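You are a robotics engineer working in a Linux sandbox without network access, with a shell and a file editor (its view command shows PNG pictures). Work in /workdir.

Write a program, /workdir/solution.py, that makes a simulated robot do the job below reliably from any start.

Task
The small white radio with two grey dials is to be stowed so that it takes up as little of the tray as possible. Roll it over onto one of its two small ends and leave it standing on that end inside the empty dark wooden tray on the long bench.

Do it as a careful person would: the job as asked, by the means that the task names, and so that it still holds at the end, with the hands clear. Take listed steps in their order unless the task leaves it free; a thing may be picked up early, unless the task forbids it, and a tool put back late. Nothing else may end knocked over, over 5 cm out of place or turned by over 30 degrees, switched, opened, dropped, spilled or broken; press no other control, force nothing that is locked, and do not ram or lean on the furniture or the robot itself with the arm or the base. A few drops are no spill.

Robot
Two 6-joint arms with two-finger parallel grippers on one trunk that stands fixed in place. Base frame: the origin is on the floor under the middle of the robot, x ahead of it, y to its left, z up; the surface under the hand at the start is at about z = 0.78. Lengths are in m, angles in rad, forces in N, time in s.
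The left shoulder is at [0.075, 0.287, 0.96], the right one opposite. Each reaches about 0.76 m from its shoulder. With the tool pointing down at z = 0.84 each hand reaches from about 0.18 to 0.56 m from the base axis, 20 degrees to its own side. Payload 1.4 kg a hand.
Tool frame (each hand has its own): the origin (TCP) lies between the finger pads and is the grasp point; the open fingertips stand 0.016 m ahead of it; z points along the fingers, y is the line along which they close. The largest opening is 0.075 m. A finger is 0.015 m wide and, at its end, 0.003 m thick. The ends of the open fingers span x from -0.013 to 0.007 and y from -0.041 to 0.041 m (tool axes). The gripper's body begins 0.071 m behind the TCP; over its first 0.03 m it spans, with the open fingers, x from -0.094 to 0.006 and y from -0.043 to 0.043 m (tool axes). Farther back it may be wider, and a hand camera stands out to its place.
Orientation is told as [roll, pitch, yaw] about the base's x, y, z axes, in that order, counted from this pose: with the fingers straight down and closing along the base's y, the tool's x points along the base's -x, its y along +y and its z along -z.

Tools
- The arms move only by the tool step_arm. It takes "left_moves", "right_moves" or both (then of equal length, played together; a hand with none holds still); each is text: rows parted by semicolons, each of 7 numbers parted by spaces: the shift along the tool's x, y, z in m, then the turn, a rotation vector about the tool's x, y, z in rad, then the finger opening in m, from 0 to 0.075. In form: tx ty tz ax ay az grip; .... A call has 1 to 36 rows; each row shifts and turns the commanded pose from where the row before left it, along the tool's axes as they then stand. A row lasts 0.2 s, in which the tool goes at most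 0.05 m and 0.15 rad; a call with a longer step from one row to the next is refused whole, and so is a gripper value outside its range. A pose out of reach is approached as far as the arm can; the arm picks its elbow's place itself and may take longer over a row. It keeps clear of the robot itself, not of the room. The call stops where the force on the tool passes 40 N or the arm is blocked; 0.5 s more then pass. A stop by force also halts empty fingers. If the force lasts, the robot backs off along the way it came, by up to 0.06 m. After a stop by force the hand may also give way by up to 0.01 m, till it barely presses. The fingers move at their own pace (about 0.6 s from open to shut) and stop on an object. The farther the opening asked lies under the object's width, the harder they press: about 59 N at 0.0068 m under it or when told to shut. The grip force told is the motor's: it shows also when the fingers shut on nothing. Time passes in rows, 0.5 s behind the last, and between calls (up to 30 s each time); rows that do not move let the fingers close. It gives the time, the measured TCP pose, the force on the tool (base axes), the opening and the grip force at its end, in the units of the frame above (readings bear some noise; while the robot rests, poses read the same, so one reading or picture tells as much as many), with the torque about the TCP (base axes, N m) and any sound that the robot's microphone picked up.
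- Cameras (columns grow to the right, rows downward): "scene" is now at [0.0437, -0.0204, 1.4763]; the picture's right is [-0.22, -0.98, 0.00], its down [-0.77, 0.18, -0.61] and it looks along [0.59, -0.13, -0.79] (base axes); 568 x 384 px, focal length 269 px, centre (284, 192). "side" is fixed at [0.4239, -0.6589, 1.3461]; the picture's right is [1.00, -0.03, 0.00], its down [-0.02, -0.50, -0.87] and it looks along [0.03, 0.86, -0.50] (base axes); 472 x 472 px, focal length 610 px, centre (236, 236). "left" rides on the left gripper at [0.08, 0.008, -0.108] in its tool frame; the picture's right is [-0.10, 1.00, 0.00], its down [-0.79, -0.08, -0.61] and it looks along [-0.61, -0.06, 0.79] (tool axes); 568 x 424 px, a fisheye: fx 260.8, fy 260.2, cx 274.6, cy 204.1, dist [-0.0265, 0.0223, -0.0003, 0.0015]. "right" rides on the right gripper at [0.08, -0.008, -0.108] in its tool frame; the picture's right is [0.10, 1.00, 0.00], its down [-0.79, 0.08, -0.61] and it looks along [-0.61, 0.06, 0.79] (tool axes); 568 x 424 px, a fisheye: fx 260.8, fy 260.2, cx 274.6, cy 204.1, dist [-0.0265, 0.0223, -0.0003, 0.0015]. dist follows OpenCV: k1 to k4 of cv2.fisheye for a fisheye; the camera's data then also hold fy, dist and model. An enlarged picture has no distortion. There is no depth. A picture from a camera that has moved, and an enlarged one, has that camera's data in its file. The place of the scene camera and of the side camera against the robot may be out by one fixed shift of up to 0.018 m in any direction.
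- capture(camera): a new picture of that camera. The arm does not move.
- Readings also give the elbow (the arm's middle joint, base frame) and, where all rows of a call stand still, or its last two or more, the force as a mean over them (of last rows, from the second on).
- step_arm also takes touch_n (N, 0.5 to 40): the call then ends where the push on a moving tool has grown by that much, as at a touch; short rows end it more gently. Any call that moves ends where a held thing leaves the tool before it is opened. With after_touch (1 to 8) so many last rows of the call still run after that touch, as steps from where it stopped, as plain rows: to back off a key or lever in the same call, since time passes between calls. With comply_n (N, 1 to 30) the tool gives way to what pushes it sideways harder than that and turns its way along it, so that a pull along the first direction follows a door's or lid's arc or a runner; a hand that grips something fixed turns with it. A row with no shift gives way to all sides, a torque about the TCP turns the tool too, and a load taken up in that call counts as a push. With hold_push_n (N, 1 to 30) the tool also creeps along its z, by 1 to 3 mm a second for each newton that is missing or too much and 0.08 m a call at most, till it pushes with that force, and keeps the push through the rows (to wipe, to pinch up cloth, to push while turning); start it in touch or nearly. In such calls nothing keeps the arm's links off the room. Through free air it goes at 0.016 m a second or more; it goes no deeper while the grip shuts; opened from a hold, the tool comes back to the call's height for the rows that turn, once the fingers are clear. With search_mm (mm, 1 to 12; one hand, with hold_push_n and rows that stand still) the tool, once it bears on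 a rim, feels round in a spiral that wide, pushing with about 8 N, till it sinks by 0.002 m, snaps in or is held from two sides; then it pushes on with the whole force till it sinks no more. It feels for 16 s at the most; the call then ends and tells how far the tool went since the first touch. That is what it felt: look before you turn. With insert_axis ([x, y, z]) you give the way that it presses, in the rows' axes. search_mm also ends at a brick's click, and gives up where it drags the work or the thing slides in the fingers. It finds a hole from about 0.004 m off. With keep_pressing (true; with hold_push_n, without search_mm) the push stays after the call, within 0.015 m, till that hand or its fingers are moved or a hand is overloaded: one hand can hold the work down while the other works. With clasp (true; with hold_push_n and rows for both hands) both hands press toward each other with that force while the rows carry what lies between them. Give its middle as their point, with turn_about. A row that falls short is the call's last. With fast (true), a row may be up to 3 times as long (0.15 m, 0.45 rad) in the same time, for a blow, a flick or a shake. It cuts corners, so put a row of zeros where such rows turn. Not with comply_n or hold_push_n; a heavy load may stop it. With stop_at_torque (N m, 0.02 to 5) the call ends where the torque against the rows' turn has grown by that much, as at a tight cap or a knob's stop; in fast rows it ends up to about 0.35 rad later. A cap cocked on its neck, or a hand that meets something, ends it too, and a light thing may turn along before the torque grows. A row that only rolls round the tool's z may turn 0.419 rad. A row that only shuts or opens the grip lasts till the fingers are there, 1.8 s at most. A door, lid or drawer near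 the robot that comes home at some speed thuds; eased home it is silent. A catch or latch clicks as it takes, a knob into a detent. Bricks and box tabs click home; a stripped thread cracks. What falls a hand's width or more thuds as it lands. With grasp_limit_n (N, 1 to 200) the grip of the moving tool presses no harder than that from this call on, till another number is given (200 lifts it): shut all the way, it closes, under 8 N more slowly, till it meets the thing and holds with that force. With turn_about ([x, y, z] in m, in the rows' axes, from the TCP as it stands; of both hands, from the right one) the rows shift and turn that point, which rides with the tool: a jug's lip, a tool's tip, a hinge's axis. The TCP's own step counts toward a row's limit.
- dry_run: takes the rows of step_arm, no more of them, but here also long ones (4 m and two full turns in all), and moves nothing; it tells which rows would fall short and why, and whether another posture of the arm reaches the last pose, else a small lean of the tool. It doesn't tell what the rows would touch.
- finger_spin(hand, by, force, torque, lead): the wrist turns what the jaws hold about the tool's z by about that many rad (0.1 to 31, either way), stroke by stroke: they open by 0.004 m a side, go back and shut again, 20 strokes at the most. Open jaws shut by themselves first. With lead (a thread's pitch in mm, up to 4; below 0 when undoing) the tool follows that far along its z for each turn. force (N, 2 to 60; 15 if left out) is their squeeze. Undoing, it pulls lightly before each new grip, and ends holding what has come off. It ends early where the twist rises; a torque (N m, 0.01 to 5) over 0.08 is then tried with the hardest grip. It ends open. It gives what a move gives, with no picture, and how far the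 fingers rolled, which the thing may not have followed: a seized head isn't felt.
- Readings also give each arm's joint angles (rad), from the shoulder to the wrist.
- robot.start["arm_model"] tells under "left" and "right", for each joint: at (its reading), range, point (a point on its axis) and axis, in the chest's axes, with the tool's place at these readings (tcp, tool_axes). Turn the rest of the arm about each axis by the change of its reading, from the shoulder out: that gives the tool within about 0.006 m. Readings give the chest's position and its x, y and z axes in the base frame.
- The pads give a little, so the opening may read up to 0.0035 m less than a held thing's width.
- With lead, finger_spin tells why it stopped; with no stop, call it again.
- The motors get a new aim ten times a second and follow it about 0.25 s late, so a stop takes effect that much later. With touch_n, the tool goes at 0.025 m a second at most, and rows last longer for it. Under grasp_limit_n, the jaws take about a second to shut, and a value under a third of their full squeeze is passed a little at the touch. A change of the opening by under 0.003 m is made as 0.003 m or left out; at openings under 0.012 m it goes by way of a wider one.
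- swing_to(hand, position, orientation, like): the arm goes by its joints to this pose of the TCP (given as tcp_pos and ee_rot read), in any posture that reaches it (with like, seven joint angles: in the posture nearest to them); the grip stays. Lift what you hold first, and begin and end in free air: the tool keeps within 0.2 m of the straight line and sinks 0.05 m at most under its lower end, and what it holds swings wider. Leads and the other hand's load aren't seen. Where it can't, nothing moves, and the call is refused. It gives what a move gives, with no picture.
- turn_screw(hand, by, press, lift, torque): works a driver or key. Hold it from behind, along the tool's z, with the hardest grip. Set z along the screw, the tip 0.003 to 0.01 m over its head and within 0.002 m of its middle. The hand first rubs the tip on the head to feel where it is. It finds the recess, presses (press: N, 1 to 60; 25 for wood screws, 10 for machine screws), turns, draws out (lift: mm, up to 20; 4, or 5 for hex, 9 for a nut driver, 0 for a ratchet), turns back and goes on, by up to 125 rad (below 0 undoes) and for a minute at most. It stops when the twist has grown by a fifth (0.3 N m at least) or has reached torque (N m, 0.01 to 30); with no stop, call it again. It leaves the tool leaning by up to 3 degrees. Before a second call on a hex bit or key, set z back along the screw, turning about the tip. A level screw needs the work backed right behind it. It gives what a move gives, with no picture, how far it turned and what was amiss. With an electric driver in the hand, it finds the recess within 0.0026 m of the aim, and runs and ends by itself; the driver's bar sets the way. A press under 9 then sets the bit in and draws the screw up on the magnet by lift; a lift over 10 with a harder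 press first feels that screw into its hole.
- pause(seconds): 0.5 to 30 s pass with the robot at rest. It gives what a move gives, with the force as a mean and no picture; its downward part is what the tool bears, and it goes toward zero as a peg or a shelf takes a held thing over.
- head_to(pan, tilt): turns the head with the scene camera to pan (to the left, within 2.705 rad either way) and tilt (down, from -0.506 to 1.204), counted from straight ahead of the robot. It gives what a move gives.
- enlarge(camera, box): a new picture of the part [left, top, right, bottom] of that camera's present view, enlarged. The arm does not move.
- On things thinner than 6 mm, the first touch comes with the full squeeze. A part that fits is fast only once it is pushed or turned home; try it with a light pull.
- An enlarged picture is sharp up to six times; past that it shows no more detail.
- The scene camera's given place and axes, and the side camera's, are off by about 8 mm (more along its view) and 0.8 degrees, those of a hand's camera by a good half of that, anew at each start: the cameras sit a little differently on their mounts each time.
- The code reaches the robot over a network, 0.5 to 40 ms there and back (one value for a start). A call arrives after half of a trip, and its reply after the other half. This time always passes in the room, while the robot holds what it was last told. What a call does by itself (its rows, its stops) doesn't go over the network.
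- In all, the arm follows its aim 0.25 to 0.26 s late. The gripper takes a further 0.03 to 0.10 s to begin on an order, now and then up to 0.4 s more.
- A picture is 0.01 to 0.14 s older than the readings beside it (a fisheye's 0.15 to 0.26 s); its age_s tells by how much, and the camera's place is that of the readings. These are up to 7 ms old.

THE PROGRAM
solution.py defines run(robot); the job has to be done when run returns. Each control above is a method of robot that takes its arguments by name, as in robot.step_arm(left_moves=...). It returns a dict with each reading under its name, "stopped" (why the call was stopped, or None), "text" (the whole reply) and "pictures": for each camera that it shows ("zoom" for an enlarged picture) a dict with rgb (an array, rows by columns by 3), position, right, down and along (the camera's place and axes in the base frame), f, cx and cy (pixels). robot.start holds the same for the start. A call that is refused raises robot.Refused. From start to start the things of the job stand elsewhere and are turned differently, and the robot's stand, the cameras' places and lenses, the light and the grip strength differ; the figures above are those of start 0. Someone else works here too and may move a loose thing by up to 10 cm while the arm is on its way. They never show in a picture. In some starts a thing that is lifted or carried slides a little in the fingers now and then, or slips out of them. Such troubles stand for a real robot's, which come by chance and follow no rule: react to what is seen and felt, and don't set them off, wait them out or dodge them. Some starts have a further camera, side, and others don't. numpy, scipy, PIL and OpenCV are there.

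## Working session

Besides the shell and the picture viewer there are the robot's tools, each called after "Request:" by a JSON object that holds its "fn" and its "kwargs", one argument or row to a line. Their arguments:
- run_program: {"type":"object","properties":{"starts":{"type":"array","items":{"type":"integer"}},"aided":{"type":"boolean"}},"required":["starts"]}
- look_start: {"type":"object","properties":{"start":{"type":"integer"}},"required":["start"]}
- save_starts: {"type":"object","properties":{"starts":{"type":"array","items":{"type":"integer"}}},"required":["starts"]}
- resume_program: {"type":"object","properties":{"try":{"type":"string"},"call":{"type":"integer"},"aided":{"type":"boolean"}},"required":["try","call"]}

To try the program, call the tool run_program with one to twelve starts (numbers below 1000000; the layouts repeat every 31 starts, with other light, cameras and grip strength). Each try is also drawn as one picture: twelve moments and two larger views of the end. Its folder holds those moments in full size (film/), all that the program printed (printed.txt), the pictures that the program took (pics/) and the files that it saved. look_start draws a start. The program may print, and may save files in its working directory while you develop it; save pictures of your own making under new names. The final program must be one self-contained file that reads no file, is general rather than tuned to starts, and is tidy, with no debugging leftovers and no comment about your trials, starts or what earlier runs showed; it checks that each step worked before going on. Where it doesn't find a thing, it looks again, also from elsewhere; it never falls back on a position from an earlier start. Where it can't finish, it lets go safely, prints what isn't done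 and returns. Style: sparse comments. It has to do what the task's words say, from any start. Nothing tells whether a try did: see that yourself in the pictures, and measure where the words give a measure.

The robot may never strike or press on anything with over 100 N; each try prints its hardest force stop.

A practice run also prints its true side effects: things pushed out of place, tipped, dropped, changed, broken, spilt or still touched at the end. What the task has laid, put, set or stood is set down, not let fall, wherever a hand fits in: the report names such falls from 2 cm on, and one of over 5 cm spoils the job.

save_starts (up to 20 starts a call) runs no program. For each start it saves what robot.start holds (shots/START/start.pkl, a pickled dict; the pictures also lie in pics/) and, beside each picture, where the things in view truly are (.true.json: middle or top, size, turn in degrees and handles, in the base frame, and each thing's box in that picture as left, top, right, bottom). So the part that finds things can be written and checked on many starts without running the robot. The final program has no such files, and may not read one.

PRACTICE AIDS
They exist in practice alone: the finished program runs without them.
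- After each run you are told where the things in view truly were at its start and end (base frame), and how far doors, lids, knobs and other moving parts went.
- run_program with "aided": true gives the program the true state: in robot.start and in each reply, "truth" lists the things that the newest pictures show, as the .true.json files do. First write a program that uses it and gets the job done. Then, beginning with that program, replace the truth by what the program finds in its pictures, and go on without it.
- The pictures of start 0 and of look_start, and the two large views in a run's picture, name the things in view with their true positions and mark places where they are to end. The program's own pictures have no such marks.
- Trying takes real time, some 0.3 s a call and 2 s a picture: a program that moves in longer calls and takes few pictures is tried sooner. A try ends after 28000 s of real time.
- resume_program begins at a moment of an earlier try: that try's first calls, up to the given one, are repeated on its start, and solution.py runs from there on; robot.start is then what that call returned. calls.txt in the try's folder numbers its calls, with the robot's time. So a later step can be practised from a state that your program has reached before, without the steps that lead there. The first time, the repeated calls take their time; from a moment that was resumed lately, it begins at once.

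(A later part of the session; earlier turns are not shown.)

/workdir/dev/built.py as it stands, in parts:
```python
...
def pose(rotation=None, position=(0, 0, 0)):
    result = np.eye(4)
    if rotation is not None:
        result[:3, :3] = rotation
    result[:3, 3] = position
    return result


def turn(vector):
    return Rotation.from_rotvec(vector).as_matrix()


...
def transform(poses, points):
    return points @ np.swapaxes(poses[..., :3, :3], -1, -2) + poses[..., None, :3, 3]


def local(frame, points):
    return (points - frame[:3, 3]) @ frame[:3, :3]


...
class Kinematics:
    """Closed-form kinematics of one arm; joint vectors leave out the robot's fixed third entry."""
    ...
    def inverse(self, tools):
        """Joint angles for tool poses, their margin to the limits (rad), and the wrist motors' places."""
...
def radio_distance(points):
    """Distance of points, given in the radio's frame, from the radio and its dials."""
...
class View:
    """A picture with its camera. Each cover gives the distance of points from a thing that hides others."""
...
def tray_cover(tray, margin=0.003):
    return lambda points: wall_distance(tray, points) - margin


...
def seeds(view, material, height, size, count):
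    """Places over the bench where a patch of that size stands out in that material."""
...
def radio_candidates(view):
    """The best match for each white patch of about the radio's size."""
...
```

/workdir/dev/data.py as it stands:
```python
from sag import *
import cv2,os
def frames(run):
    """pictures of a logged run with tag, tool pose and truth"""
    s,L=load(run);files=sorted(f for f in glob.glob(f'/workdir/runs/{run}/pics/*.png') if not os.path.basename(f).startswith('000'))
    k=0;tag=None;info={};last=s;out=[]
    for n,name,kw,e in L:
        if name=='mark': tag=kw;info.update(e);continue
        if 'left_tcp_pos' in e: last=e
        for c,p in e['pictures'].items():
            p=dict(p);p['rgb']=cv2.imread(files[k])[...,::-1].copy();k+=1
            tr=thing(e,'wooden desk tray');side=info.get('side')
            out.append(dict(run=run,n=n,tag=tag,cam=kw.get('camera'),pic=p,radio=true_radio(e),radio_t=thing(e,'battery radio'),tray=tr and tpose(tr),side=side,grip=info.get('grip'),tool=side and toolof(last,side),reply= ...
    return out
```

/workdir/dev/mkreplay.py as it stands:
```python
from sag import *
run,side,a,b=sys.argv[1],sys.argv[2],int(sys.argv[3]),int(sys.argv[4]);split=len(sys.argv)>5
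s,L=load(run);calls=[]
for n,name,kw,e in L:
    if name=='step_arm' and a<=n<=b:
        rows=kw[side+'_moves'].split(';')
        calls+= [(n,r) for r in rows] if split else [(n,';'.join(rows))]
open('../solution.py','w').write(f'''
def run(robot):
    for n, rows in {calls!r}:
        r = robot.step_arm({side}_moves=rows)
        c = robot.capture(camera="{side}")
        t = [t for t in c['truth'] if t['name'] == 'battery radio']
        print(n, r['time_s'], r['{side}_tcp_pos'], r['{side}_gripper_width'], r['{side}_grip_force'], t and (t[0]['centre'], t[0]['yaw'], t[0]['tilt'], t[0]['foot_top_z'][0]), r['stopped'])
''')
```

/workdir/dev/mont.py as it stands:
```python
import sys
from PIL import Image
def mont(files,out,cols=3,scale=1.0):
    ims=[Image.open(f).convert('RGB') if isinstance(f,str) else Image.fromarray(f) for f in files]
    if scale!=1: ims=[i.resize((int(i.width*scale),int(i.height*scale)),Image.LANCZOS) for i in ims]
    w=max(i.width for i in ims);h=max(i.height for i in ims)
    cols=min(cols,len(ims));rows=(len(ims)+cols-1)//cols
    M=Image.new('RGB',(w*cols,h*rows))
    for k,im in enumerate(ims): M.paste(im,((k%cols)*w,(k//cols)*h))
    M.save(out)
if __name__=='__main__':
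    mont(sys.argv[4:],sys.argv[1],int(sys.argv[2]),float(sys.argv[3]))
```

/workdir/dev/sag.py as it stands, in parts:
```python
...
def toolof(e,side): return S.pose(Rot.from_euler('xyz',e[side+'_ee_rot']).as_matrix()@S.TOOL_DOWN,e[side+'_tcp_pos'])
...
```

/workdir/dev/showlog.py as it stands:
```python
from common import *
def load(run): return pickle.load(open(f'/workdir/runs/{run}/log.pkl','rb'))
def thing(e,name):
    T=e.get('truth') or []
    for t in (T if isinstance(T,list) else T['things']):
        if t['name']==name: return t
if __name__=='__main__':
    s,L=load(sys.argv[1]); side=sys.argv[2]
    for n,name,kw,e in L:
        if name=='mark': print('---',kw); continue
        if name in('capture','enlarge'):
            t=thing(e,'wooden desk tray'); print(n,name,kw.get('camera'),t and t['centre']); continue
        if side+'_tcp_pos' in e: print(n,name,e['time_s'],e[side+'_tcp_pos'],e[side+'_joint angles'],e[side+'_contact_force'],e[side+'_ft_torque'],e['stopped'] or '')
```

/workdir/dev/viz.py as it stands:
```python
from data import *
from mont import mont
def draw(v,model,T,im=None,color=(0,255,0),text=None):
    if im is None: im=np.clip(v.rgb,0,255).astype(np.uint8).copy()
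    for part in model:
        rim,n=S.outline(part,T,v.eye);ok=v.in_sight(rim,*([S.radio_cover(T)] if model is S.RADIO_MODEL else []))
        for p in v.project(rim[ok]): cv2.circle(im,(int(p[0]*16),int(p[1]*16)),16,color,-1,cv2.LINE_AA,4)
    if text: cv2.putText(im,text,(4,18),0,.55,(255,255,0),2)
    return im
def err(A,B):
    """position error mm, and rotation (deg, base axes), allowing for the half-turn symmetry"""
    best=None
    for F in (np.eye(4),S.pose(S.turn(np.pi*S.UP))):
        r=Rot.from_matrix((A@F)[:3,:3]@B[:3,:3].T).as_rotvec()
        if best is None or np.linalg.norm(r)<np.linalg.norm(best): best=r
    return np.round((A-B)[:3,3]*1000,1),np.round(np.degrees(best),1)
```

```bash
cd /workdir/dev; python - <<'EOF'
from sag import *
def aims(run,side):
    s,L=load(run);arm=S.Kinematics(s['arm_model'][side],np.array(s['chest position']));aim=toolof(s,side);out={}
    for n,name,kw,e in L:
        if name=='swing_to': aim=S.pose(Rot.from_euler('xyz',kw['orientation']).as_matrix()@S.TOOL_DOWN,kw['position'])
        if name=='step_arm' and side+'_moves' in kw:
            out[n]=[]
            for row in kw[side+'_moves'].split(';'):
                v=np.array(row.split(),float);aim=aim@S.pose(S.turn(v[3:6]),v[:3]);out[n].append(aim)
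            if e['stopped']: aim=toolof(e,side)
    return arm,out,L
arm,A,L=aims('008_start8','left')
for n in (40,41,42,43):
    for a in A[n]: q,m,_=arm.inverse(a);print(n,np.round(a[:3,3],3),np.round(q,3),round(m,2))
    print('   read',[e['left_joint angles'] for k,name,kw,e in L if k==n and name=='step_arm'])
arm,A,L=aims('008_start6','right')
R=[e['goal'] for k,name,kw,e in L if kw=='withdraw'][0]
for a in A[36][:16]:
    q,m,mot=arm.inverse(a);d=S.radio_distance(S.local(R,S.transform(a,S.HAND[:,:3])))-S.HAND[:,3]
    print(np.round(a[:3,3],3),'margin',round(m,2),'hand',round(d.min(),3),S.HAND[np.argmin(d)],'motors',np.round(S.radio_distance(S.local(R,mot))-.045,3))
EOF
python mkreplay.py 008_start8 left 41 42; cat >> ../solution.py <<'EOF'
    print(r['left_joint angles'])
    for k in range(6):
        r = robot.pause(seconds=0.5); c = robot.capture(camera='scene')
        t = [t for t in c['truth'] if t['name'] == 'battery radio']
        print(r['time_s'], r['left_tcp_pos'], r['left_joint angles'], r['left_contact_force'], t and (t[0]['centre'], t[0]['tilt']))
EOF
```

```text
40 [ 0.511 -0.025  0.818] [ 0.579  1.052  0.907  0.8    1.265 -0.626] 0.66
40 [ 0.511 -0.025  0.818] [ 0.579  1.052  0.907  0.8    1.265 -0.626] 0.66
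40 [ 0.511 -0.025  0.818] [ 0.579  1.052  0.907  0.8    1.265 -0.626] 0.66
   read [[0.576, 1.045, 0.0, 0.901, 0.819, 1.264, -0.627]]
41 [ 0.514 -0.027  0.826] [ 0.578  1.041  0.898  0.8    1.261 -0.626] 0.63
41 [ 0.517 -0.03   0.835] [ 0.578  1.029  0.89   0.801  1.257 -0.626] 0.62
41 [ 0.519 -0.032  0.844] [ 0.577  1.018  0.882  0.801  1.254 -0.626] 0.6
41 [ 0.522 -0.034  0.853] [ 0.576  1.006  0.874  0.801  1.25  -0.626] 0.58
   read [[0.574, 1.044, 0.0, 0.897, 0.827, 1.264, -0.627]]
42 [ 0.522 -0.035  0.87 ] [ 0.578  1.004  0.809  0.866  1.253 -0.624] 0.43
42 [ 0.522 -0.035  0.888] [ 0.58   1.01   0.73   0.938  1.256 -0.623] 0.27
42 [ 0.522 -0.036  0.905] [ 0.582  1.028  0.626  1.021  1.259 -0.621] 0.09
42 [ 0.522 -0.037  0.922] [ 0.584  1.074  0.47   1.131  1.262 -0.619] -0.1
42 [ 0.519 -0.036  0.938] [ 0.586  1.156  0.24   1.278  1.265 -0.617] -0.2
   read [[0.579, 1.145, 0.0, 0.326, 1.295, 1.278, -0.621]]
43 [ 0.52  -0.04   0.933] [ 0.59   1.146  0.283  1.241  1.264 -0.614] -0.2
   read [[0.586, 1.117, 0.0, 0.34, 1.208, 1.267, -0.616]]
[0.412 0.049 0.957] margin 0.18 hand 0.028 [-0.011 -0.04   0.014  0.003] motors [0.204 0.166]
[0.428 0.019 0.96 ] margin 0.18 hand 0.013 [-0.011 -0.04   0.014  0.003] motors [0.186 0.14 ]
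[ 0.442 -0.012  0.963] margin 0.17 hand 0.017 [-0.011 -0.04   0.014  0.003] motors [0.171 0.116]
[ 0.453 -0.042  0.966] margin 0.17 hand 0.021 [-0.045 -0.046 -0.033  0.007] motors [0.161 0.094]
[ 0.461 -0.073  0.969] margin 0.17 hand 0.012 [-0.088 -0.052 -0.058  0.009] motors [0.157 0.079]
[ 0.466 -0.104  0.971] margin 0.16 hand 0.022 [-0.088 -0.052 -0.058  0.009] motors [0.158 0.073]
[ 0.469 -0.134  0.974] margin 0.16 hand 0.039 [-0.088 -0.052 -0.058  0.009] motors [0.164 0.076]
[ 0.469 -0.163  0.976] margin 0.16 hand 0.067 [-0.088 -0.052 -0.058  0.009] motors [0.176 0.086]
[ 0.467 -0.191  0.978] margin 0.15 hand 0.092 [-0.082  0.    -0.086  0.015] motors [0.19  0.099]
[ 0.462 -0.218  0.98 ] margin 0.15 hand 0.115 [-0.082  0.03  -0.086  0.015] motors [0.206 0.117]
[ 0.456 -0.244  0.982] margin 0.15 hand 0.136 [-0.082  0.03  -0.086  0.015] motors [0.224 0.139]
[ 0.448 -0.268  0.984] margin 0.14 hand 0.158 [-0.088  0.052 -0.058  0.009] motors [0.244 0.164]
[ 0.438 -0.291  0.985] margin 0.14 hand 0.178 [-0.088  0.052 -0.058  0.009] motors [0.266 0.191]
[ 0.427 -0.311  0.987] margin 0.14 hand 0.2 [-0.088  0.052 -0.058  0.009] motors [0.289 0.219]
[ 0.415 -0.33   0.989] margin 0.13 hand 0.222 [-0.088  0.052 -0.058  0.009] motors [0.312 0.247]
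[ 0.402 -0.348  0.99 ] margin 0.13 hand 0.244 [-0.088  0.052 -0.058  0.009] motors [0.335 0.274]
```

Request:
{"fn": "resume_program", "kwargs": {
  "try": "008_start8",
  "call": 40,
  "aided": true
}}

```text
start 8: the program ran to its end; ended at 59 s after 16 calls; force stops 0; side effects: radio is still touched; picture: runs/013_start8/film.png
truly, at the start (base frame, m): battery radio middle [0.518, -0.075, 0.815], turned 109.0 degrees; wooden desk tray middle [0.36, 0.172, 0.807], turned 172.0 degrees; postal scale tare key middle [0.502, -0.495, 0.81], slid to -0.0 (shut 0.0, open 0.002); battery radio tuning dial middle [0.51, -0.043, 0.858], turned to 0.0 degrees (shut 0.0, open 270.0); battery radio volume dial middle [0.532, -0.105, 0.858], turned to 0.0 degrees (shut 0.0, open 240.0); visitor badge middle [0.51, -0.28, 0.78], turned -87.0 degrees; postal scale middle [0.58, -0.44, 0.799], turned -90.0 degrees
truly, at the end (base frame, m): battery radio middle [0.514, -0.068, 0.879], turned 111.0 degrees; wooden desk tray middle [0.36, 0.172, 0.807], turned 172.0 degrees; battery radio tuning dial middle [0.507, -0.04, 0.926], turned to 0.1 degrees (shut 0.0, open 270.0); battery radio volume dial middle [0.531, -0.101, 0.919], turned to 0.0 degrees (shut 0.0, open 240.0); visitor badge middle [0.51, -0.28, 0.78], turned -87.0 degrees; postal scale tare key middle [0.502, -0.495, 0.81], slid to -0.0 (shut 0.0, open 0.002); postal scale middle [0.58, -0.44, 0.799], turned -90.0 degrees; taxi receipt middle [0.52, 0.38, 0.781], its own corners [[0.48, 0.412, 0.78], [0.475, 0.356, 0.78], [0.56, 0.348, 0.78], [0.565, 0.405, 0.78]], 100% lying open; two-hole punch middle [0.89, 0.065, 0.816], turned -90.0 degrees; top bench drawer near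 the plant middle [0.438, 0.33, 0.64], slid to 0.0 (shut 0.0, open 0.39); received time stamp middle [0.865, -0.19, 0.855], turned -90.0 degrees
truly, parts that move: postal scale tare key slides from 0 (shut) to 2 (open) mm: -0 at the start, -0 to -0 on the way, -0 at the end; battery radio tuning dial turns from 0 (shut) to 270 (open) degrees: 0 at the start, 0 to 0.1 on the way, 0.1 at the end; battery radio volume dial turns from 0 (shut) to 240 (open) degrees: 0 at the start, 0 to 0 on the way, 0 at the end; top bench drawer near the plant slides from 0 (shut) to 390 (open) mm: 0 at the start, 0 to 0 on the way, 0 at the end
41 51.0 [0.5105, -0.0218, 0.824] 0.0596 53.4 ([0.52, -0.071, 0.816], 111.0, 0, 0.78) None
42 52.6 [0.5075, -0.0218, 0.9116] 0.0596 53.1 ([0.534, -0.082, 0.934], 111.0, 4, 0.894) None
[0.581, 1.152, 0.0, 0.328, 1.304, 1.281, -0.621]
53.7 [0.5065, -0.0212, 0.8963] [0.581, 1.19, 0.0, 0.309, 1.312, 1.283, -0.621] [5.2, -3.8, -5.7] ([0.528, -0.077, 0.909], 2)
54.7 [0.5076, -0.0216, 0.8947] [0.581, 1.19, 0.0, 0.316, 1.302, 1.283, -0.621] [6.1, -4.4, -5.5] ([0.514, -0.068, 0.879], 6)
55.7 [0.508, -0.0219, 0.8948] [0.581, 1.19, 0.0, 0.316, 1.3, 1.283, -0.621] [6.3, -2.6, -5.7] ([0.514, -0.068, 0.879], 6)
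56.8 [0.508, -0.022, 0.8949] [0.583, 1.189, 0.0, 0.316, 1.3, 1.283, -0.621] [6.8, -4.6, -5.6] ([0.514, -0.068, 0.879], 6)
57.8 [0.5079, -0.022, 0.895] [0.583, 1.189, 0.0, 0.316, 1.3, 1.283, -0.621] [5.9, -3.3, -5.9] ([0.514, -0.068, 0.879], 6)
58.8 [0.5079, -0.022, 0.8951] [0.583, 1.189, 0.0, 0.318, 1.3, 1.283, -0.621] [5.7, -3.8, -5.6] ([0.514, -0.068, 0.879], 6)
```

```bash
cd /workdir/dev; cat > t8.py <<'EOF'
from viz import *
ims=[]
F=frames('008_start6')
for f in F:
    if f['n']==38:
        v=S.View(f['pic']);v.covers.append(S.tray_cover(f['tray']))
        print(S.seeds(v,'white',S.BENCH+.05,.08,8)); print([(round(s,2),np.round(p[:3,3],2)) for s,p in S.radio_candidates(v)])
        ims.append(f['pic']['rgb']);ims.append(np.repeat((v.maps['white']*255).astype(np.uint8)[...,None],3,-1))
    if f['n'] in(39,):
        ims.append(f['pic']['rgb'])
    if f['n'] in(23,27): ims.append(f['pic']['rgb'])
ims+=[f['pic']['rgb'] for f in frames('008_start7') if f['n']==24]
mont(ims,'m5.png',3,.9)
EOF
python t8.py
```

```text
[[ 0.6   0.    0.83]
 [ 0.53 -0.26  0.83]
 [ 0.53  0.36  0.83]
 [ 0.1   0.42  0.83]
 [ 0.78  0.26  0.83]
 [ 0.1  -0.52  0.83]
 [ 0.1  -0.41  0.83]
 [ 0.14  0.54  0.83]]
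[(np.float64(0.96), array([0.57, 0.  , 0.81])), (np.float64(0.7), array([0.11, 0.52, 0.82])), (np.float64(0.68), array([0.08, 0.47, 0.82])), (np.float64(0.67), array([ 0.09, -0.47,  0.81])), (np.float64(0.66), array([ 0.08, -0.44,  0.86])), (np.float64(0.66), array([0.76, 0.26, 0.81])), (np.float64(0.43), array([0.55, 0.38, 0.86])), (np.float64(0.33), array([ 0.56, -0.3 ,  0.81]))]
```

```bash
cd /workdir && ls -la . src dev && cat build.sh && cat src/a_base.py src/b_kin.py
```

```text
.:
total 44
drwxr-xr-x  8 agent agent 4096 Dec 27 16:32 .
drwxr-xr-x 22 root  root  4096 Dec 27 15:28 ..
-rwxr-xr-x  1 agent agent  253 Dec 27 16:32 build.sh
drwxr-xr-x  2 agent agent 4096 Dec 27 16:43 dev
drwxr-xr-x  2 agent agent 4096 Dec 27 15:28 pics
drwxr-xr-x 21 agent agent 4096 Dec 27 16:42 runs
drwxr-xr-x 33 agent agent 4096 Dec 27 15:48 shots
-rw-r--r--  1 agent agent 1322 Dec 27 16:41 solution.py
drwxr-xr-x  2 agent agent 4096 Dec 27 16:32 src
drwxr-xr-x  3 agent agent 4096 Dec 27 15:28 start0
-rw-r--r--  1 agent agent  563 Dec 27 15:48 summ.py

dev:
total 21436
drwxr-xr-x 2 agent agent    4096 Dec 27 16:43 .
drwxr-xr-x 8 agent agent    4096 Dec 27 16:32 ..
-rw-r--r-- 1 agent agent    3458 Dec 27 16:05 aided1.py
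-rw-r--r-- 1 agent agent   47739 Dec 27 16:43 built.py
-rw-r--r-- 1 agent agent    1195 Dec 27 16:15 col.py
-rw-r--r-- 1 agent agent     726 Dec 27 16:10 common.py
-rw-r--r-- 1 agent agent     838 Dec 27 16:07 data.py
-rw-r--r-- 1 agent agent    1149 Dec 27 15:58 g.py
-rw-r--r-- 1 agent agent    1134 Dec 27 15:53 kin0.py
-rw-r--r-- 1 agent agent    2062 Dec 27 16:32 logwrap.py
-rw-r--r-- 1 agent agent 1115957 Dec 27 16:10 m.png
-rw-r--r-- 1 agent agent 2359616 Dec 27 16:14 m2.png
-rw-r--r-- 1 agent agent 1237329 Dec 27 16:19 m3.png
-rw-r--r-- 1 agent agent 1729967 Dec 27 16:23 m4.png
-rw-r--r-- 1 agent agent 1391896 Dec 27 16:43 m5.png
-rw-r--r-- 1 agent agent     744 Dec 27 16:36 mkreplay.py
-rw-r--r-- 1 agent agent     609 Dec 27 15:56 mont.py
-rw-r--r-- 1 agent agent 3679819 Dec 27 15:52 mont_a.png
-rw-r--r-- 1 agent agent 3983591 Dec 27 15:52 mont_b.png
-rw-r--r-- 1 agent agent 2205302 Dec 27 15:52 mont_c.png
-rw-r--r-- 1 agent agent 4071839 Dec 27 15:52 mont_d.png
-rw-r--r-- 1 agent agent    2223 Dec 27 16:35 rep.py
-rw-r--r-- 1 agent agent    1835 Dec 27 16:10 sag.py
-rw-r--r-- 1 agent agent     694 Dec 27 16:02 showlog.py
-rw-r--r-- 1 agent agent    1230 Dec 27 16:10 t1.py
-rw-r--r-- 1 agent agent     270 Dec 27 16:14 t2.py
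-rw-r--r-- 1 agent agent     892 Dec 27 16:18 t3.py
-rw-r--r-- 1 agent agent     992 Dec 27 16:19 t4.py
-rw-r--r-- 1 agent agent    2132 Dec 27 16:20 t5.py
-rw-r--r-- 1 agent agent     963 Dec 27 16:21 t6.py
-rw-r--r-- 1 agent agent     696 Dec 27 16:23 t7.py
-rw-r--r-- 1 agent agent     591 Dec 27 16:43 t8.py
-rw-r--r-- 1 agent agent    1183 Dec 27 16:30 tnone.py
-rw-r--r-- 1 agent agent    1394 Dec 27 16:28 tplan.py
-rw-r--r-- 1 agent agent     863 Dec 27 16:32 viz.py

src:
total 72
drwxr-xr-x 2 agent agent  4096 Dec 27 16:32 .
drwxr-xr-x 8 agent agent  4096 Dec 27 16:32 ..
-rw-r--r-- 1 agent agent  2618 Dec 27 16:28 a_base.py
-rw-r--r-- 1 agent agent  4431 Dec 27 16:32 b_kin.py
-rw-r--r-- 1 agent agent 10737 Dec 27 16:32 c_plan.py
-rw-r--r-- 1 agent agent  9509 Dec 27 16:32 d1_cam.py
-rw-r--r-- 1 agent agent  3382 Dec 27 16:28 d2_find.py
-rw-r--r-- 1 agent agent  4777 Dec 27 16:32 e_motion.py
-rw-r--r-- 1 agent agent  3666 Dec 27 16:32 f_survey.py
-rw-r--r-- 1 agent agent  8619 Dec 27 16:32 g_job.py
#!/bin/bash
cd /workdir
if [ "$1" = final ]; then cat src/*.py > solution.py; else cat src/*.py dev/logwrap.py > solution.py; fi
python -m pyflakes solution.py 2>/dev/null; python -c "import ast;ast.parse(open('solution.py').read())"; wc -l solution.py
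"""Roll the white radio onto one of its small ends and stand it inside the wooden tray."""
import itertools
from collections import namedtuple

import cv2
import numpy as np
from scipy import ndimage
from scipy.spatial.transform import Rotation

BENCH = 0.78
UP = np.array([0.0, 0.0, 1.0])

# Rounded boxes. The radio's x runs along it, its y across its faces, its z toward the dials.
Shape = namedtuple("Shape", "half radius")
RADIO = Shape(np.array([0.075, 0.030, 0.035]), 0.018)
TRAY = Shape(np.array([0.125, 0.135, 0.0275]), 0.004)
DIAL_TOPS = np.array([[-0.033, -0.003, 0.052], [0.033, -0.003, 0.052]])
DIAL_RADIUS = 0.011
RADIO_WEIGHT = 5.0
TRAY_WALL = 0.010
TRAY_FLOOR = 0.004
WOOD = np.array([168.0, 125.0, 77.0])

OPEN = 0.075
TOOL_DOWN = np.diag([-1.0, 1.0, -1.0])
WRIST_IN_TOOL = np.array([-0.044, 0.0, -0.1663])


class Setback(Exception):
    """A step did not work out."""


# ---------------------------------------------------------------- poses

def pose(rotation=None, position=(0, 0, 0)):
    result = np.eye(4)
    if rotation is not None:
        result[:3, :3] = rotation
    result[:3, 3] = position
    return result


def turn(vector):
    return Rotation.from_rotvec(vector).as_matrix()


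def turn_between(a, b):
    """The smallest rotation that takes direction a to direction b."""
    axis = np.cross(a, b)
    length = np.linalg.norm(axis)
    return turn(axis / max(length, 1e-9) * np.arctan2(length, a @ b))


def shifted(poses, offset):
    result = np.array(poses)
    result[..., :3, 3] += offset
    return result


def transform(poses, points):
    return points @ np.swapaxes(poses[..., :3, :3], -1, -2) + poses[..., None, :3, 3]


def local(frame, points):
    return (points - frame[:3, 3]) @ frame[:3, :3]


def difference(a, b):
    """Shift and rotation vector that lead from pose a to pose b, in a's axes."""
    step = np.linalg.inv(a) @ b
    return step[:3, 3], Rotation.from_matrix(step[:3, :3]).as_rotvec()


def gap(a, b):
    return tuple(np.linalg.norm(part) for part in difference(a, b))


def angle(a, b):
    return np.arctan2(np.linalg.norm(np.cross(a, b)), a @ b)


def unit(vectors):
    return vectors / np.maximum(np.linalg.norm(vectors, axis=-1, keepdims=True), 1e-12)


def lattice(extent, pitch, heights=(0.0,)):
    line = np.arange(-extent, extent + pitch / 2, pitch)
    return np.array(list(itertools.product(line, line, heights)))


def box_distance(points, half, radius=0.0):
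    excess = np.abs(points) - (half - radius)
    outside = np.linalg.norm(np.maximum(excess, 0), axis=-1)
    return outside + np.minimum(excess.max(axis=-1), 0) - radius


# ---------------------------------------------------------------- arm

class Kinematics:
    """Closed-form kinematics of one arm; joint vectors leave out the robot's fixed third entry."""
    MOVING = [0, 1, 3, 4, 5, 6]
    STIFFNESS = np.array([80.0, 80.0, 80.0, 10.0, 10.0, 10.0])
    UPRIGHT = np.array([0, 0, 1, 1, 1, 0]) * np.pi / 2

    def __init__(self, model, chest):
        self.axes = unit(np.array(model["axis"])[self.MOVING])
        self.points = np.array(model["point"])[self.MOVING] + chest
        self.at = np.array(model["at"])[self.MOVING]
        self.limits = np.array(model["range"])[self.MOVING]
        self.tool = pose(Rotation.from_matrix(np.array(model["tool_axes"]).T).as_matrix(),
                         np.array(model["tcp"]) + chest)
        moves = self._moves(self.UPRIGHT)
        points = np.array([transform(m, p[None])[0] for m, p in zip(moves, self.points)])
        axes = np.array([m[:3, :3] @ a for m, a in zip(moves, self.axes)])
        wrist = transform(moves[-1] @ self.tool, WRIST_IN_TOOL[None])[0]
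        self.signs = np.sign([axes[0, 2], axes[4, 0], -axes[5, 2]])
        self.base = np.append(points[0, :2], points[1, 2])
        self.shoulder = points[1, 0] - points[0, 0]
        self.upper = points[2, 2] - points[1, 2]
        forearm = points[3] - points[2]
        self.fore, self.crook = np.hypot(forearm[0], forearm[2]), np.arctan2(forearm[2], forearm[0])
        self.drop = points[3, 2] - wrist[2]

    def _moves(self, joints):
        moves, total = [], np.eye(4)
        for axis, point, change in zip(self.axes, self.points, np.clip(joints, *self.limits.T) - self.at):
            rotation = turn(axis * change)
            total = total @ pose(rotation, point - rotation @ point)
            moves.append(total)
        return moves

    def forward(self, joints):
        return self._moves(joints)[-1] @ self.tool

    def inverse(self, tools):
        """Joint angles for tool poses, their margin to the limits (rad), and the wrist motors' places."""
        x, z = tools[..., :3, 0], tools[..., :3, 2]
        wrist = transform(tools, WRIST_IN_TOOL[None])[..., 0, :]
        radial = unit((wrist - self.base) * [1, 1, 0])
        pitch = np.arctan2(-(z * radial).sum(-1), -z[..., 2])
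        sideways = np.arcsin(np.clip((z * np.cross(UP, radial)).sum(-1), -1, 1))
        cos, sin = np.cos(pitch)[..., None], np.sin(pitch)[..., None]
        ahead = cos * radial - sin * UP
        roll = np.arctan2(-(x * np.cross(z, ahead)).sum(-1), -(x * ahead).sum(-1))
        knuckle = wrist + self.drop * (sin * radial + cos * UP)
        out = ((knuckle - self.base) * radial).sum(-1) - self.shoulder
        height = knuckle[..., 2] - self.base[2]
        cos_bend = (out ** 2 + height ** 2 - self.upper ** 2 - self.fore ** 2) / (2 * self.upper * self.fore)
        bend = np.arccos(np.clip(cos_bend, -1, 1))
        lean = np.arctan2(out, height) - np.arctan2(self.fore * np.sin(bend), self.upper + self.fore * np.cos(bend))
        elbow = bend + self.crook
        joints = np.stack([self.signs[0] * np.arctan2(radial[..., 1], radial[..., 0]), lean, elbow,
                           pitch - lean - elbow + np.pi, self.signs[1] * sideways + np.pi / 2,
                           self.signs[2] * roll], axis=-1)
        margin = np.minimum(joints - self.limits[:, 0], self.limits[:, 1] - joints).min(-1)
        margin = np.minimum(margin, 4 * (0.95 - cos_bend))
        return joints, margin, np.stack([knuckle, wrist + 0.065 * ahead], axis=-2)

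    def sag(self, joints, load):
        """How far each joint gives way under a weight (N) in the fingers."""
        moves = self._moves(joints)
        held = (moves[-1] @ self.tool @ [0, 0, 0.015, 1])[:3]
        levers = [m[:3, :3] @ axis @ np.cross(UP, held - transform(m, point[None])[0])
                  for m, axis, point in zip(moves, self.axes, self.points)]
        return load * np.array(levers) / self.STIFFNESS

    def path(self, start, end, stride=0.04, swing=0.13):
        """Tool poses from start to end, evenly spaced in the joints."""
        a, b = self.inverse(start)[0], self.inverse(end)[0]
        probe = [self.forward(q) for q in np.linspace(a, b, 9)]
        steps = np.array([gap(p, q) for p, q in zip(probe, probe[1:])]) / [stride, swing]
        count = max(2, int(np.ceil(8 * steps.max())))
        return np.array([self.forward(q) for q in np.linspace(a, b, count + 1)[1:]])
```

```bash
cd /workdir && cat src/c_plan.py src/e_motion.py
```

```text
# ---------------------------------------------------------------- planning

def hand_spheres():
    """Spheres (x, y, z, radius) in the tool frame that cover the open hand and its camera."""
    finger = [(0.005, 0.040, 0.014, 0.003), (-0.011, 0.040, 0.014, 0.003), (0.003, 0.043, -0.010, 0.005),
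              (-0.025, 0.042, -0.008, 0.004), (0.001, 0.047, -0.035, 0.008), (-0.045, 0.046, -0.033, 0.007),
              (0.0, 0.054, -0.060, 0.010), (-0.045, 0.054, -0.058, 0.010), (-0.088, 0.052, -0.058, 0.009)]
    body = [(x, y, -0.086, 0.015) for x in (-0.007, -0.032, -0.057, -0.082) for y in (0.0, 0.03)]
    rest = [(-0.044, 0, -0.125, 0.033), (-0.044, 0, -0.17, 0.035), (0.088, 0, -0.118, 0.026),
            (0.055, 0, -0.122, 0.012), (0.02, 0, -0.125, 0.012)]
    mirrored = [(x, -y, z, r) for x, y, z, r in finger + body if y]
    return np.array(finger + body + rest + mirrored)


HAND = hand_spheres()
CAMERA = np.array([[0.08, 0.0, -0.108]])
RADIO_CORNERS = np.array(list(itertools.product((-1, 1), repeat=3))) * (RADIO.half - RADIO.radius)
RADIO_SPHERES = np.vstack([RADIO_CORNERS, RADIO_CORNERS * [0.33, 1, 1], DIAL_TOPS - RADIO.radius * UP])
MOUNT = (np.array([0.0, 0.0, 0.45]), np.array([0.15, 0.45, 0.45]))
RIM = BENCH + 2 * TRAY.half[2]
CARRY_HEIGHT = RIM + 0.035
STANDOFF = 0.085
AMPLE = 0.3

# `grip` is the tool's pose in the radio's frame, `goal` the pose in which the radio is to be left.
Plan = namedtuple("Plan", "side grip goal ease score")


def radio_distance(points):
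    """Distance of points, given in the radio's frame, from the radio and its dials."""
    distance = box_distance(points, RADIO.half, RADIO.radius)
    for top in DIAL_TOPS:
        radial = np.linalg.norm(points[..., :2] - top[:2], axis=-1) - DIAL_RADIUS
        axial = np.abs(points[..., 2] - top[2] + 0.01) - 0.01
        distance = np.minimum(distance, np.hypot(np.maximum(radial, 0), np.maximum(axial, 0))
                              + np.minimum(np.maximum(radial, axial), 0))
    return distance


def inside_tray(tray, points):
    """How far points lie inside the tray's walls, seen from above."""
    return -box_distance(local(tray, points)[..., :2], TRAY.half[:2] - TRAY_WALL)


def wall_distance(tray, points):
    above = local(tray, points)[..., 2] - TRAY.half[2]
    beside = np.abs(inside_tray(tray, points) + TRAY_WALL / 2) - TRAY_WALL / 2
    return np.hypot(np.maximum(above, 0), np.maximum(beside, 0)) + np.minimum(np.maximum(above, beside), 0)


def underside(radios):
    return transform(radios, RADIO_SPHERES)[..., 2].min(-1) - RADIO.radius


def top_axis(radio):
    """Index and sign of the radio's own axis that points up."""
    index = int(np.argmax(np.abs(radio[2, :3])))
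    return index, np.sign(radio[2, index])


def levelled(thing):
    index, sign = top_axis(thing)
    return pose(turn_between(sign * thing[:3, index], UP) @ thing[:3, :3], thing[:3, 3])


def backed_off(tools, distance=STANDOFF):
    return shifted(tools, -distance * tools[..., :3, 2])


def lookout(grasp):
    return shifted(backed_off(grasp), 0.04 * UP)


def raised(tools, grip):
    """The tool poses, moved up or down so that the hand and the radio in it just pass over the tray."""
    hand = (transform(tools, HAND[:, :3])[..., 2] - HAND[:, 3]).min(-1)
    lowest = np.minimum(underside(tools @ np.linalg.inv(grip)), hand)
    return shifted(tools, (CARRY_HEIGHT - lowest)[..., None] * UP)


class Room:
    """Tray and radio on the bench. `clutter` tells for points how likely something else stands there."""

    def __init__(self, tray, radio, clutter):
        self.tray, self.radio, self.clutter = tray, radio, clutter

    def floor(self, points):
        return BENCH + TRAY_FLOOR * (inside_tray(self.tray, points) > 0)

    def distance(self, points):
        return np.min([wall_distance(self.tray, points), box_distance(points - MOUNT[0], MOUNT[1]),
                       points[..., 2] - self.floor(points)], axis=0)

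    def ease(self, arm, tools, slack=0.0):
        """1 where the arm has ample room in its joints and around the hand, 0 or less where it has none.

        `slack` (rad) is for poses that need not be met exactly."""
        _, margin, motors = arm.inverse(tools)
        hand = (self.distance(transform(tools, HAND[:, :3])) - HAND[:, 3]).min(-1)
        clearance = np.minimum(hand, self.distance(motors).min(-1) - 0.045)
        return np.minimum(np.minimum((margin + slack) / 0.2, (clearance - 0.005) / 0.02), 1)

    def route(self, arm, start, end):
        """A path for the empty hand, arched just enough to pass over radio and tray."""
        path = arm.path(start, end)
        along = np.arange(1, len(path) + 1) / len(path)
        arch = np.minimum(1, 4 * np.minimum(along, 1 - along))[:, None] * UP

        def merit(rise):
            tools = shifted(path, rise * arch)
            room = radio_distance(local(self.radio, transform(tools, HAND[:, :3]))) - HAND[:, 3]
            return -np.sum((1 - np.minimum(self.ease(arm, tools), room.min(-1) / 0.05)) ** 2) - rise

        return shifted(path, max(np.arange(0, 0.13, 0.02), key=merit) * arch)


def grips(radio):
    """Tool poses in the radio's frame that keep off the dials, each with the end to go on top and a merit."""
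    index, sign = top_axis(radio)
    axes = np.eye(3)
    closing = axes[2] if index == 1 else axes[1]
    if index == 0:
        sides = [(sign, face * axes[2], np.radians(np.arange(20, 91, 10))) for face in (-1, 1)]
    else:
        sides = [(end, sign * axes[index], np.radians(np.arange(0, 76, 5))) for end in (-1, 1)]
    beside = np.abs(HAND[:, 1]) > 0.035
    for end, near, leans in sides:
        for lean, flip, offset in itertools.product(leans, (-1, 1), (0.0, 0.01, 0.02, 0.03, 0.04)):
            z = -np.cos(lean) * near - np.sin(lean) * end * axes[0]
            y = flip * closing
            grip = pose(np.column_stack([np.cross(y, z), y, z]), end * offset * axes[0] + 0.004 * near)
            sweep = transform(np.array([backed_off(grip, d) for d in (0, 0.02, 0.04)]), HAND[:, :3])
            room = radio_distance(sweep) - HAND[:, 3]
            if room[:, ~beside].min() > 0.014 and room[:, beside].min() > 0.001:
                yield grip, end, -6 * offset


def standing_goals(room, end):
    """Poses of the radio on its end inside the tray, with a merit for lying near the middle."""
    upright = turn_between(np.array([end, 0.0, 0.0]), UP)
    offsets = lattice(0.05, 0.025, [TRAY_FLOOR + RADIO.half[0] - TRAY.half[2]])
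    turns = [turn(yaw * UP) @ upright for yaw in np.radians(np.arange(0, 360, 10))]
    goals = [pose(rotation, place) for place in transform(room.tray, offsets) for rotation in turns]
    return np.array(goals), np.repeat(-4 * np.linalg.norm(offsets[:, :2], axis=1), len(turns))


def grasp_rating(arm, room, radios, grip):
    """The ease of gripping radios so, and a merit for a free view and for keeping away from clutter."""
    grasps = radios @ grip
    close = room.ease(arm, np.array([grasps, backed_off(grasps, 0.04)]))
    far = room.ease(arm, np.array([backed_off(grasps), lookout(grasps), raised(grasps, grip)]), slack=0.15)
    sight = np.linspace(transform(grasps, CAMERA)[..., 0, :], radios[..., :3, 3], 20)
    blocked = wall_distance(room.tray, sight).min(0) < 0.005
    crowded = room.clutter(transform(grasps, HAND[:, :3])).mean(-1)
    return np.minimum(close.min(0), far.min(0)), -0.3 * blocked - crowded


def place_ease(arm, room, goals, grip):
    tools = goals @ grip
    return room.ease(arm, np.array([tools, raised(tools, grip), backed_off(tools)])).min(0)


def best_goal(side, arm, room, grip, goals, merits, cap=1.0):
    """The plan with the goal that suits this grip best, or None. Ease counts up to `cap`."""
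    reachable = arm.inverse(goals @ grip)[1] > 0
    if not reachable.any():
        return None
    goals, merits = goals[reachable], merits[reachable]
    eases = place_ease(arm, room, goals, grip)
    scores = np.minimum(eases, cap) + 0.2 * eases + merits
    best = np.argmax(np.where(eases > 0, scores, -np.inf))
    return Plan(side, grip, goals[best], min(eases[best], cap), scores[best]) if eases[best] > 0 else None


def plans(arms, room, goals_for):
    """For each grip and arm that can take the radio, the best of the goals for the end that is gripped."""
    for grip, end, grip_merit in grips(room.radio):
        for side, arm in arms.items():
            ease, merit = grasp_rating(arm, room, room.radio, grip)
            plan = ease > 0 and best_goal(side, arm, room, grip, *goals_for[end], cap=ease)
            if plan:
                camera_on_top = (plan.goal @ grip)[2, 0] > 0
                yield plan._replace(score=plan.score + 0.2 * ease + merit + grip_merit + 0.4 * camera_on_top)


def handy_places(arms, room, standing):
    """Free places on the bench, rated by how easily the radio could be stood in the tray from there."""
    lying = levelled(room.radio)
    spots = lattice(0.28, 0.04) + [0.45, 0.0, BENCH + lying[2, 3] - underside(lying)]
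    turns = [turn(yaw * UP) @ lying[:3, :3] for yaw in np.radians(np.arange(0, 360, 20))]
    places = np.array([pose(rotation, spot) for spot in spots if 0.3 < spot[0] < 0.6 for rotation in turns])
    around = transform(places, RADIO_SPHERES * 1.6) * [1, 1, 0] + BENCH * UP
    places = places[(inside_tray(room.tray, around).max(-1) < -0.04) & (room.clutter(around).max(-1) < 0.5)]
    merits = np.full(len(places), -np.inf)
    for grip, end, grip_merit in grips(lying):
        for side, arm in arms.items():
            reachable = arm.inverse(places @ grip)[1] > 0.15
            finish = reachable.any() and end * grip[0, 0] > 0 and best_goal(side, arm, room, grip, *standing[end])
            if finish:
                ease, merit = grasp_rating(arm, room, places[reachable], grip)
                merit += np.where(np.minimum(ease, finish.ease) > AMPLE, np.minimum(ease, finish.ease), -np.inf)
                merits[reachable] = np.maximum(merits[reachable], merit + grip_merit)
    merits -= 2 * np.linalg.norm(places[:, :3, 3] - lying[:3, 3], axis=1)
    return places[np.isfinite(merits)], merits[np.isfinite(merits)]


def choose_plan(arms, room):
    """Straight into the tray where that is easy, else first to a handier place on the bench."""
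    standing = {end: standing_goals(room, end) for end in (-1, 1)}
    options = list(plans(arms, room, standing))
    if not any(plan.ease > AMPLE for plan in options):
        handy = handy_places(arms, room, standing)
        options += plans(arms, room, {-1: handy, 1: handy})
    if not options:
        raise Setback("neither hand can get a grip on the radio where it lies")
    return max(options, key=lambda plan: (plan.ease > AMPLE, plan.score))


# ---------------------------------------------------------------- moving

def straight(start, end, stride=0.02, swing=0.08):
    shift, spin = difference(start, end)
    count = max(1, int(np.ceil(max(np.linalg.norm(shift) / stride, np.linalg.norm(spin) / swing))))
    return np.array([start @ pose(turn(spin * t), shift * t) for t in np.arange(1, count + 1) / count])


class Hand:
    """One arm. `tool` is the pose read, `target` the pose wanted, `aim` the pose commanded to get it."""

    def __init__(self, robot, side):
        self.robot, self.side = robot, side
        self.arm = Kinematics(robot.start["arm_model"][side], np.array(robot.start["chest position"]))
        self.opening = OPEN
        self.load = 0.0
        self.trim = np.zeros(6)
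        self.read(robot.start)
        self.aim = self.target = self.tool
        self.aim_known = True

    def read(self, reply):
        rotation = Rotation.from_euler("xyz", reply[self.side + "_ee_rot"]).as_matrix() @ TOOL_DOWN
        self.tool = pose(rotation, reply[self.side + "_tcp_pos"])
        self.width = reply[self.side + "_gripper_width"]

    @property
    def holding(self):
        return self.opening < OPEN and self.width > 2 * RADIO.half[1] - 0.012

    def move(self, path, load=None, trim=None):
        """Run through the poses, while the allowances for load and friction pass over to the given ones."""
        joints, margins, _ = self.arm.inverse(path)
        if margins.min() < -0.3:
            raise Setback(f"the {self.side} arm cannot reach that far")
        loads = np.linspace(self.load, self.load if load is None else load, len(path) + 1)[1:]
        trims = np.linspace(self.trim, np.zeros(6) if trim is None else trim, len(path) + 1)[1:]
        aims = []
        for q, weight, extra in zip(joints, loads, trims):
            aim = self.arm.forward(q - self.arm.sag(q, weight) + extra)
            aims.extend(straight(aims[-1] if aims else self.aim, aim, 0.048, 0.145))
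        self.target, self.load, self.trim = self.arm.forward(joints[-1]), loads[-1], trims[-1]
        for first in range(0, len(aims), 36):
            self._send(aims[first:first + 36])

    def _send(self, aims):
        rows = [np.concatenate([*difference(a, b), [self.opening]]) for a, b in zip([self.aim, *aims], aims)]
        text = ";".join(" ".join(f"{value:.6f}" for value in row) for row in rows)
        reply = self.robot.step_arm(**{self.side + "_moves": text})
        self.read(reply)
        self.aim = aims[-1]
        if reply["stopped"]:
            self.load, self.trim = self.load * self.holding, np.zeros(6)
            joints = self.arm.inverse(self.tool)[0]
            self.target, self.aim = self.tool, self.arm.forward(joints - self.arm.sag(joints, self.load))
            self.aim_known = False
            raise Setback(f"the {self.side} arm stopped: {reply['stopped']}")

    def go(self, target, stride=0.02, **allowances):
        self.move(straight(self.target, target, stride), **allowances)

    def go_toward(self, target, stride=0.02):
        """Go as much of the way as the arm can reach."""
        path = straight(self.target, target, stride)
        path = path[np.cumprod(self.arm.inverse(path)[1] > -0.1, dtype=bool)]
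        if len(path):
            self.move(path)

    def settle(self, tries=2):
        """Take out what friction leaves between the reading and the target."""
        for _ in range(tries):
            distance, twist = gap(self.tool, self.target)
            if distance < 0.003 and twist < 0.02:
                break
            error = self.arm.inverse(self.target)[0] - self.arm.inverse(self.tool)[0]
            self.move(self.target[None], trim=np.clip(self.trim + 0.8 * error, -0.04, 0.04))

    def fingers(self, opening):
        self.opening = opening
        self._send([self.aim] * 3)

    def park(self, room=None, turned_out=0.55):
        """Go up and to the side, out of the scene camera's way."""
        yaw = np.copysign(turned_out, self.arm.base[1])
        rest = pose(turn(yaw * UP) @ TOOL_DOWN, turn(yaw * UP) @ [0.24, 0, 1.01] + self.arm.base * [1, 1, 0])
        self.move(room.route(self.arm, self.target, rest) if room else self.arm.path(self.target, rest))
        if not self.aim_known:
            self.read(self.robot.swing_to(hand=self.side, position=rest[:3, 3].tolist(), orientation=[0, 0, yaw]))
            self.aim, self.aim_known = rest, True

    def look(self, *covers):
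        """The hand camera's view, in which the fingers and the given things hide what is behind them."""
        tool, width = self.tool, self.width
        picture = self.robot.capture(camera=self.side)["pictures"][self.side]
        return View(picture, lambda points: hand_distance(local(tool, points), width), *covers)
```

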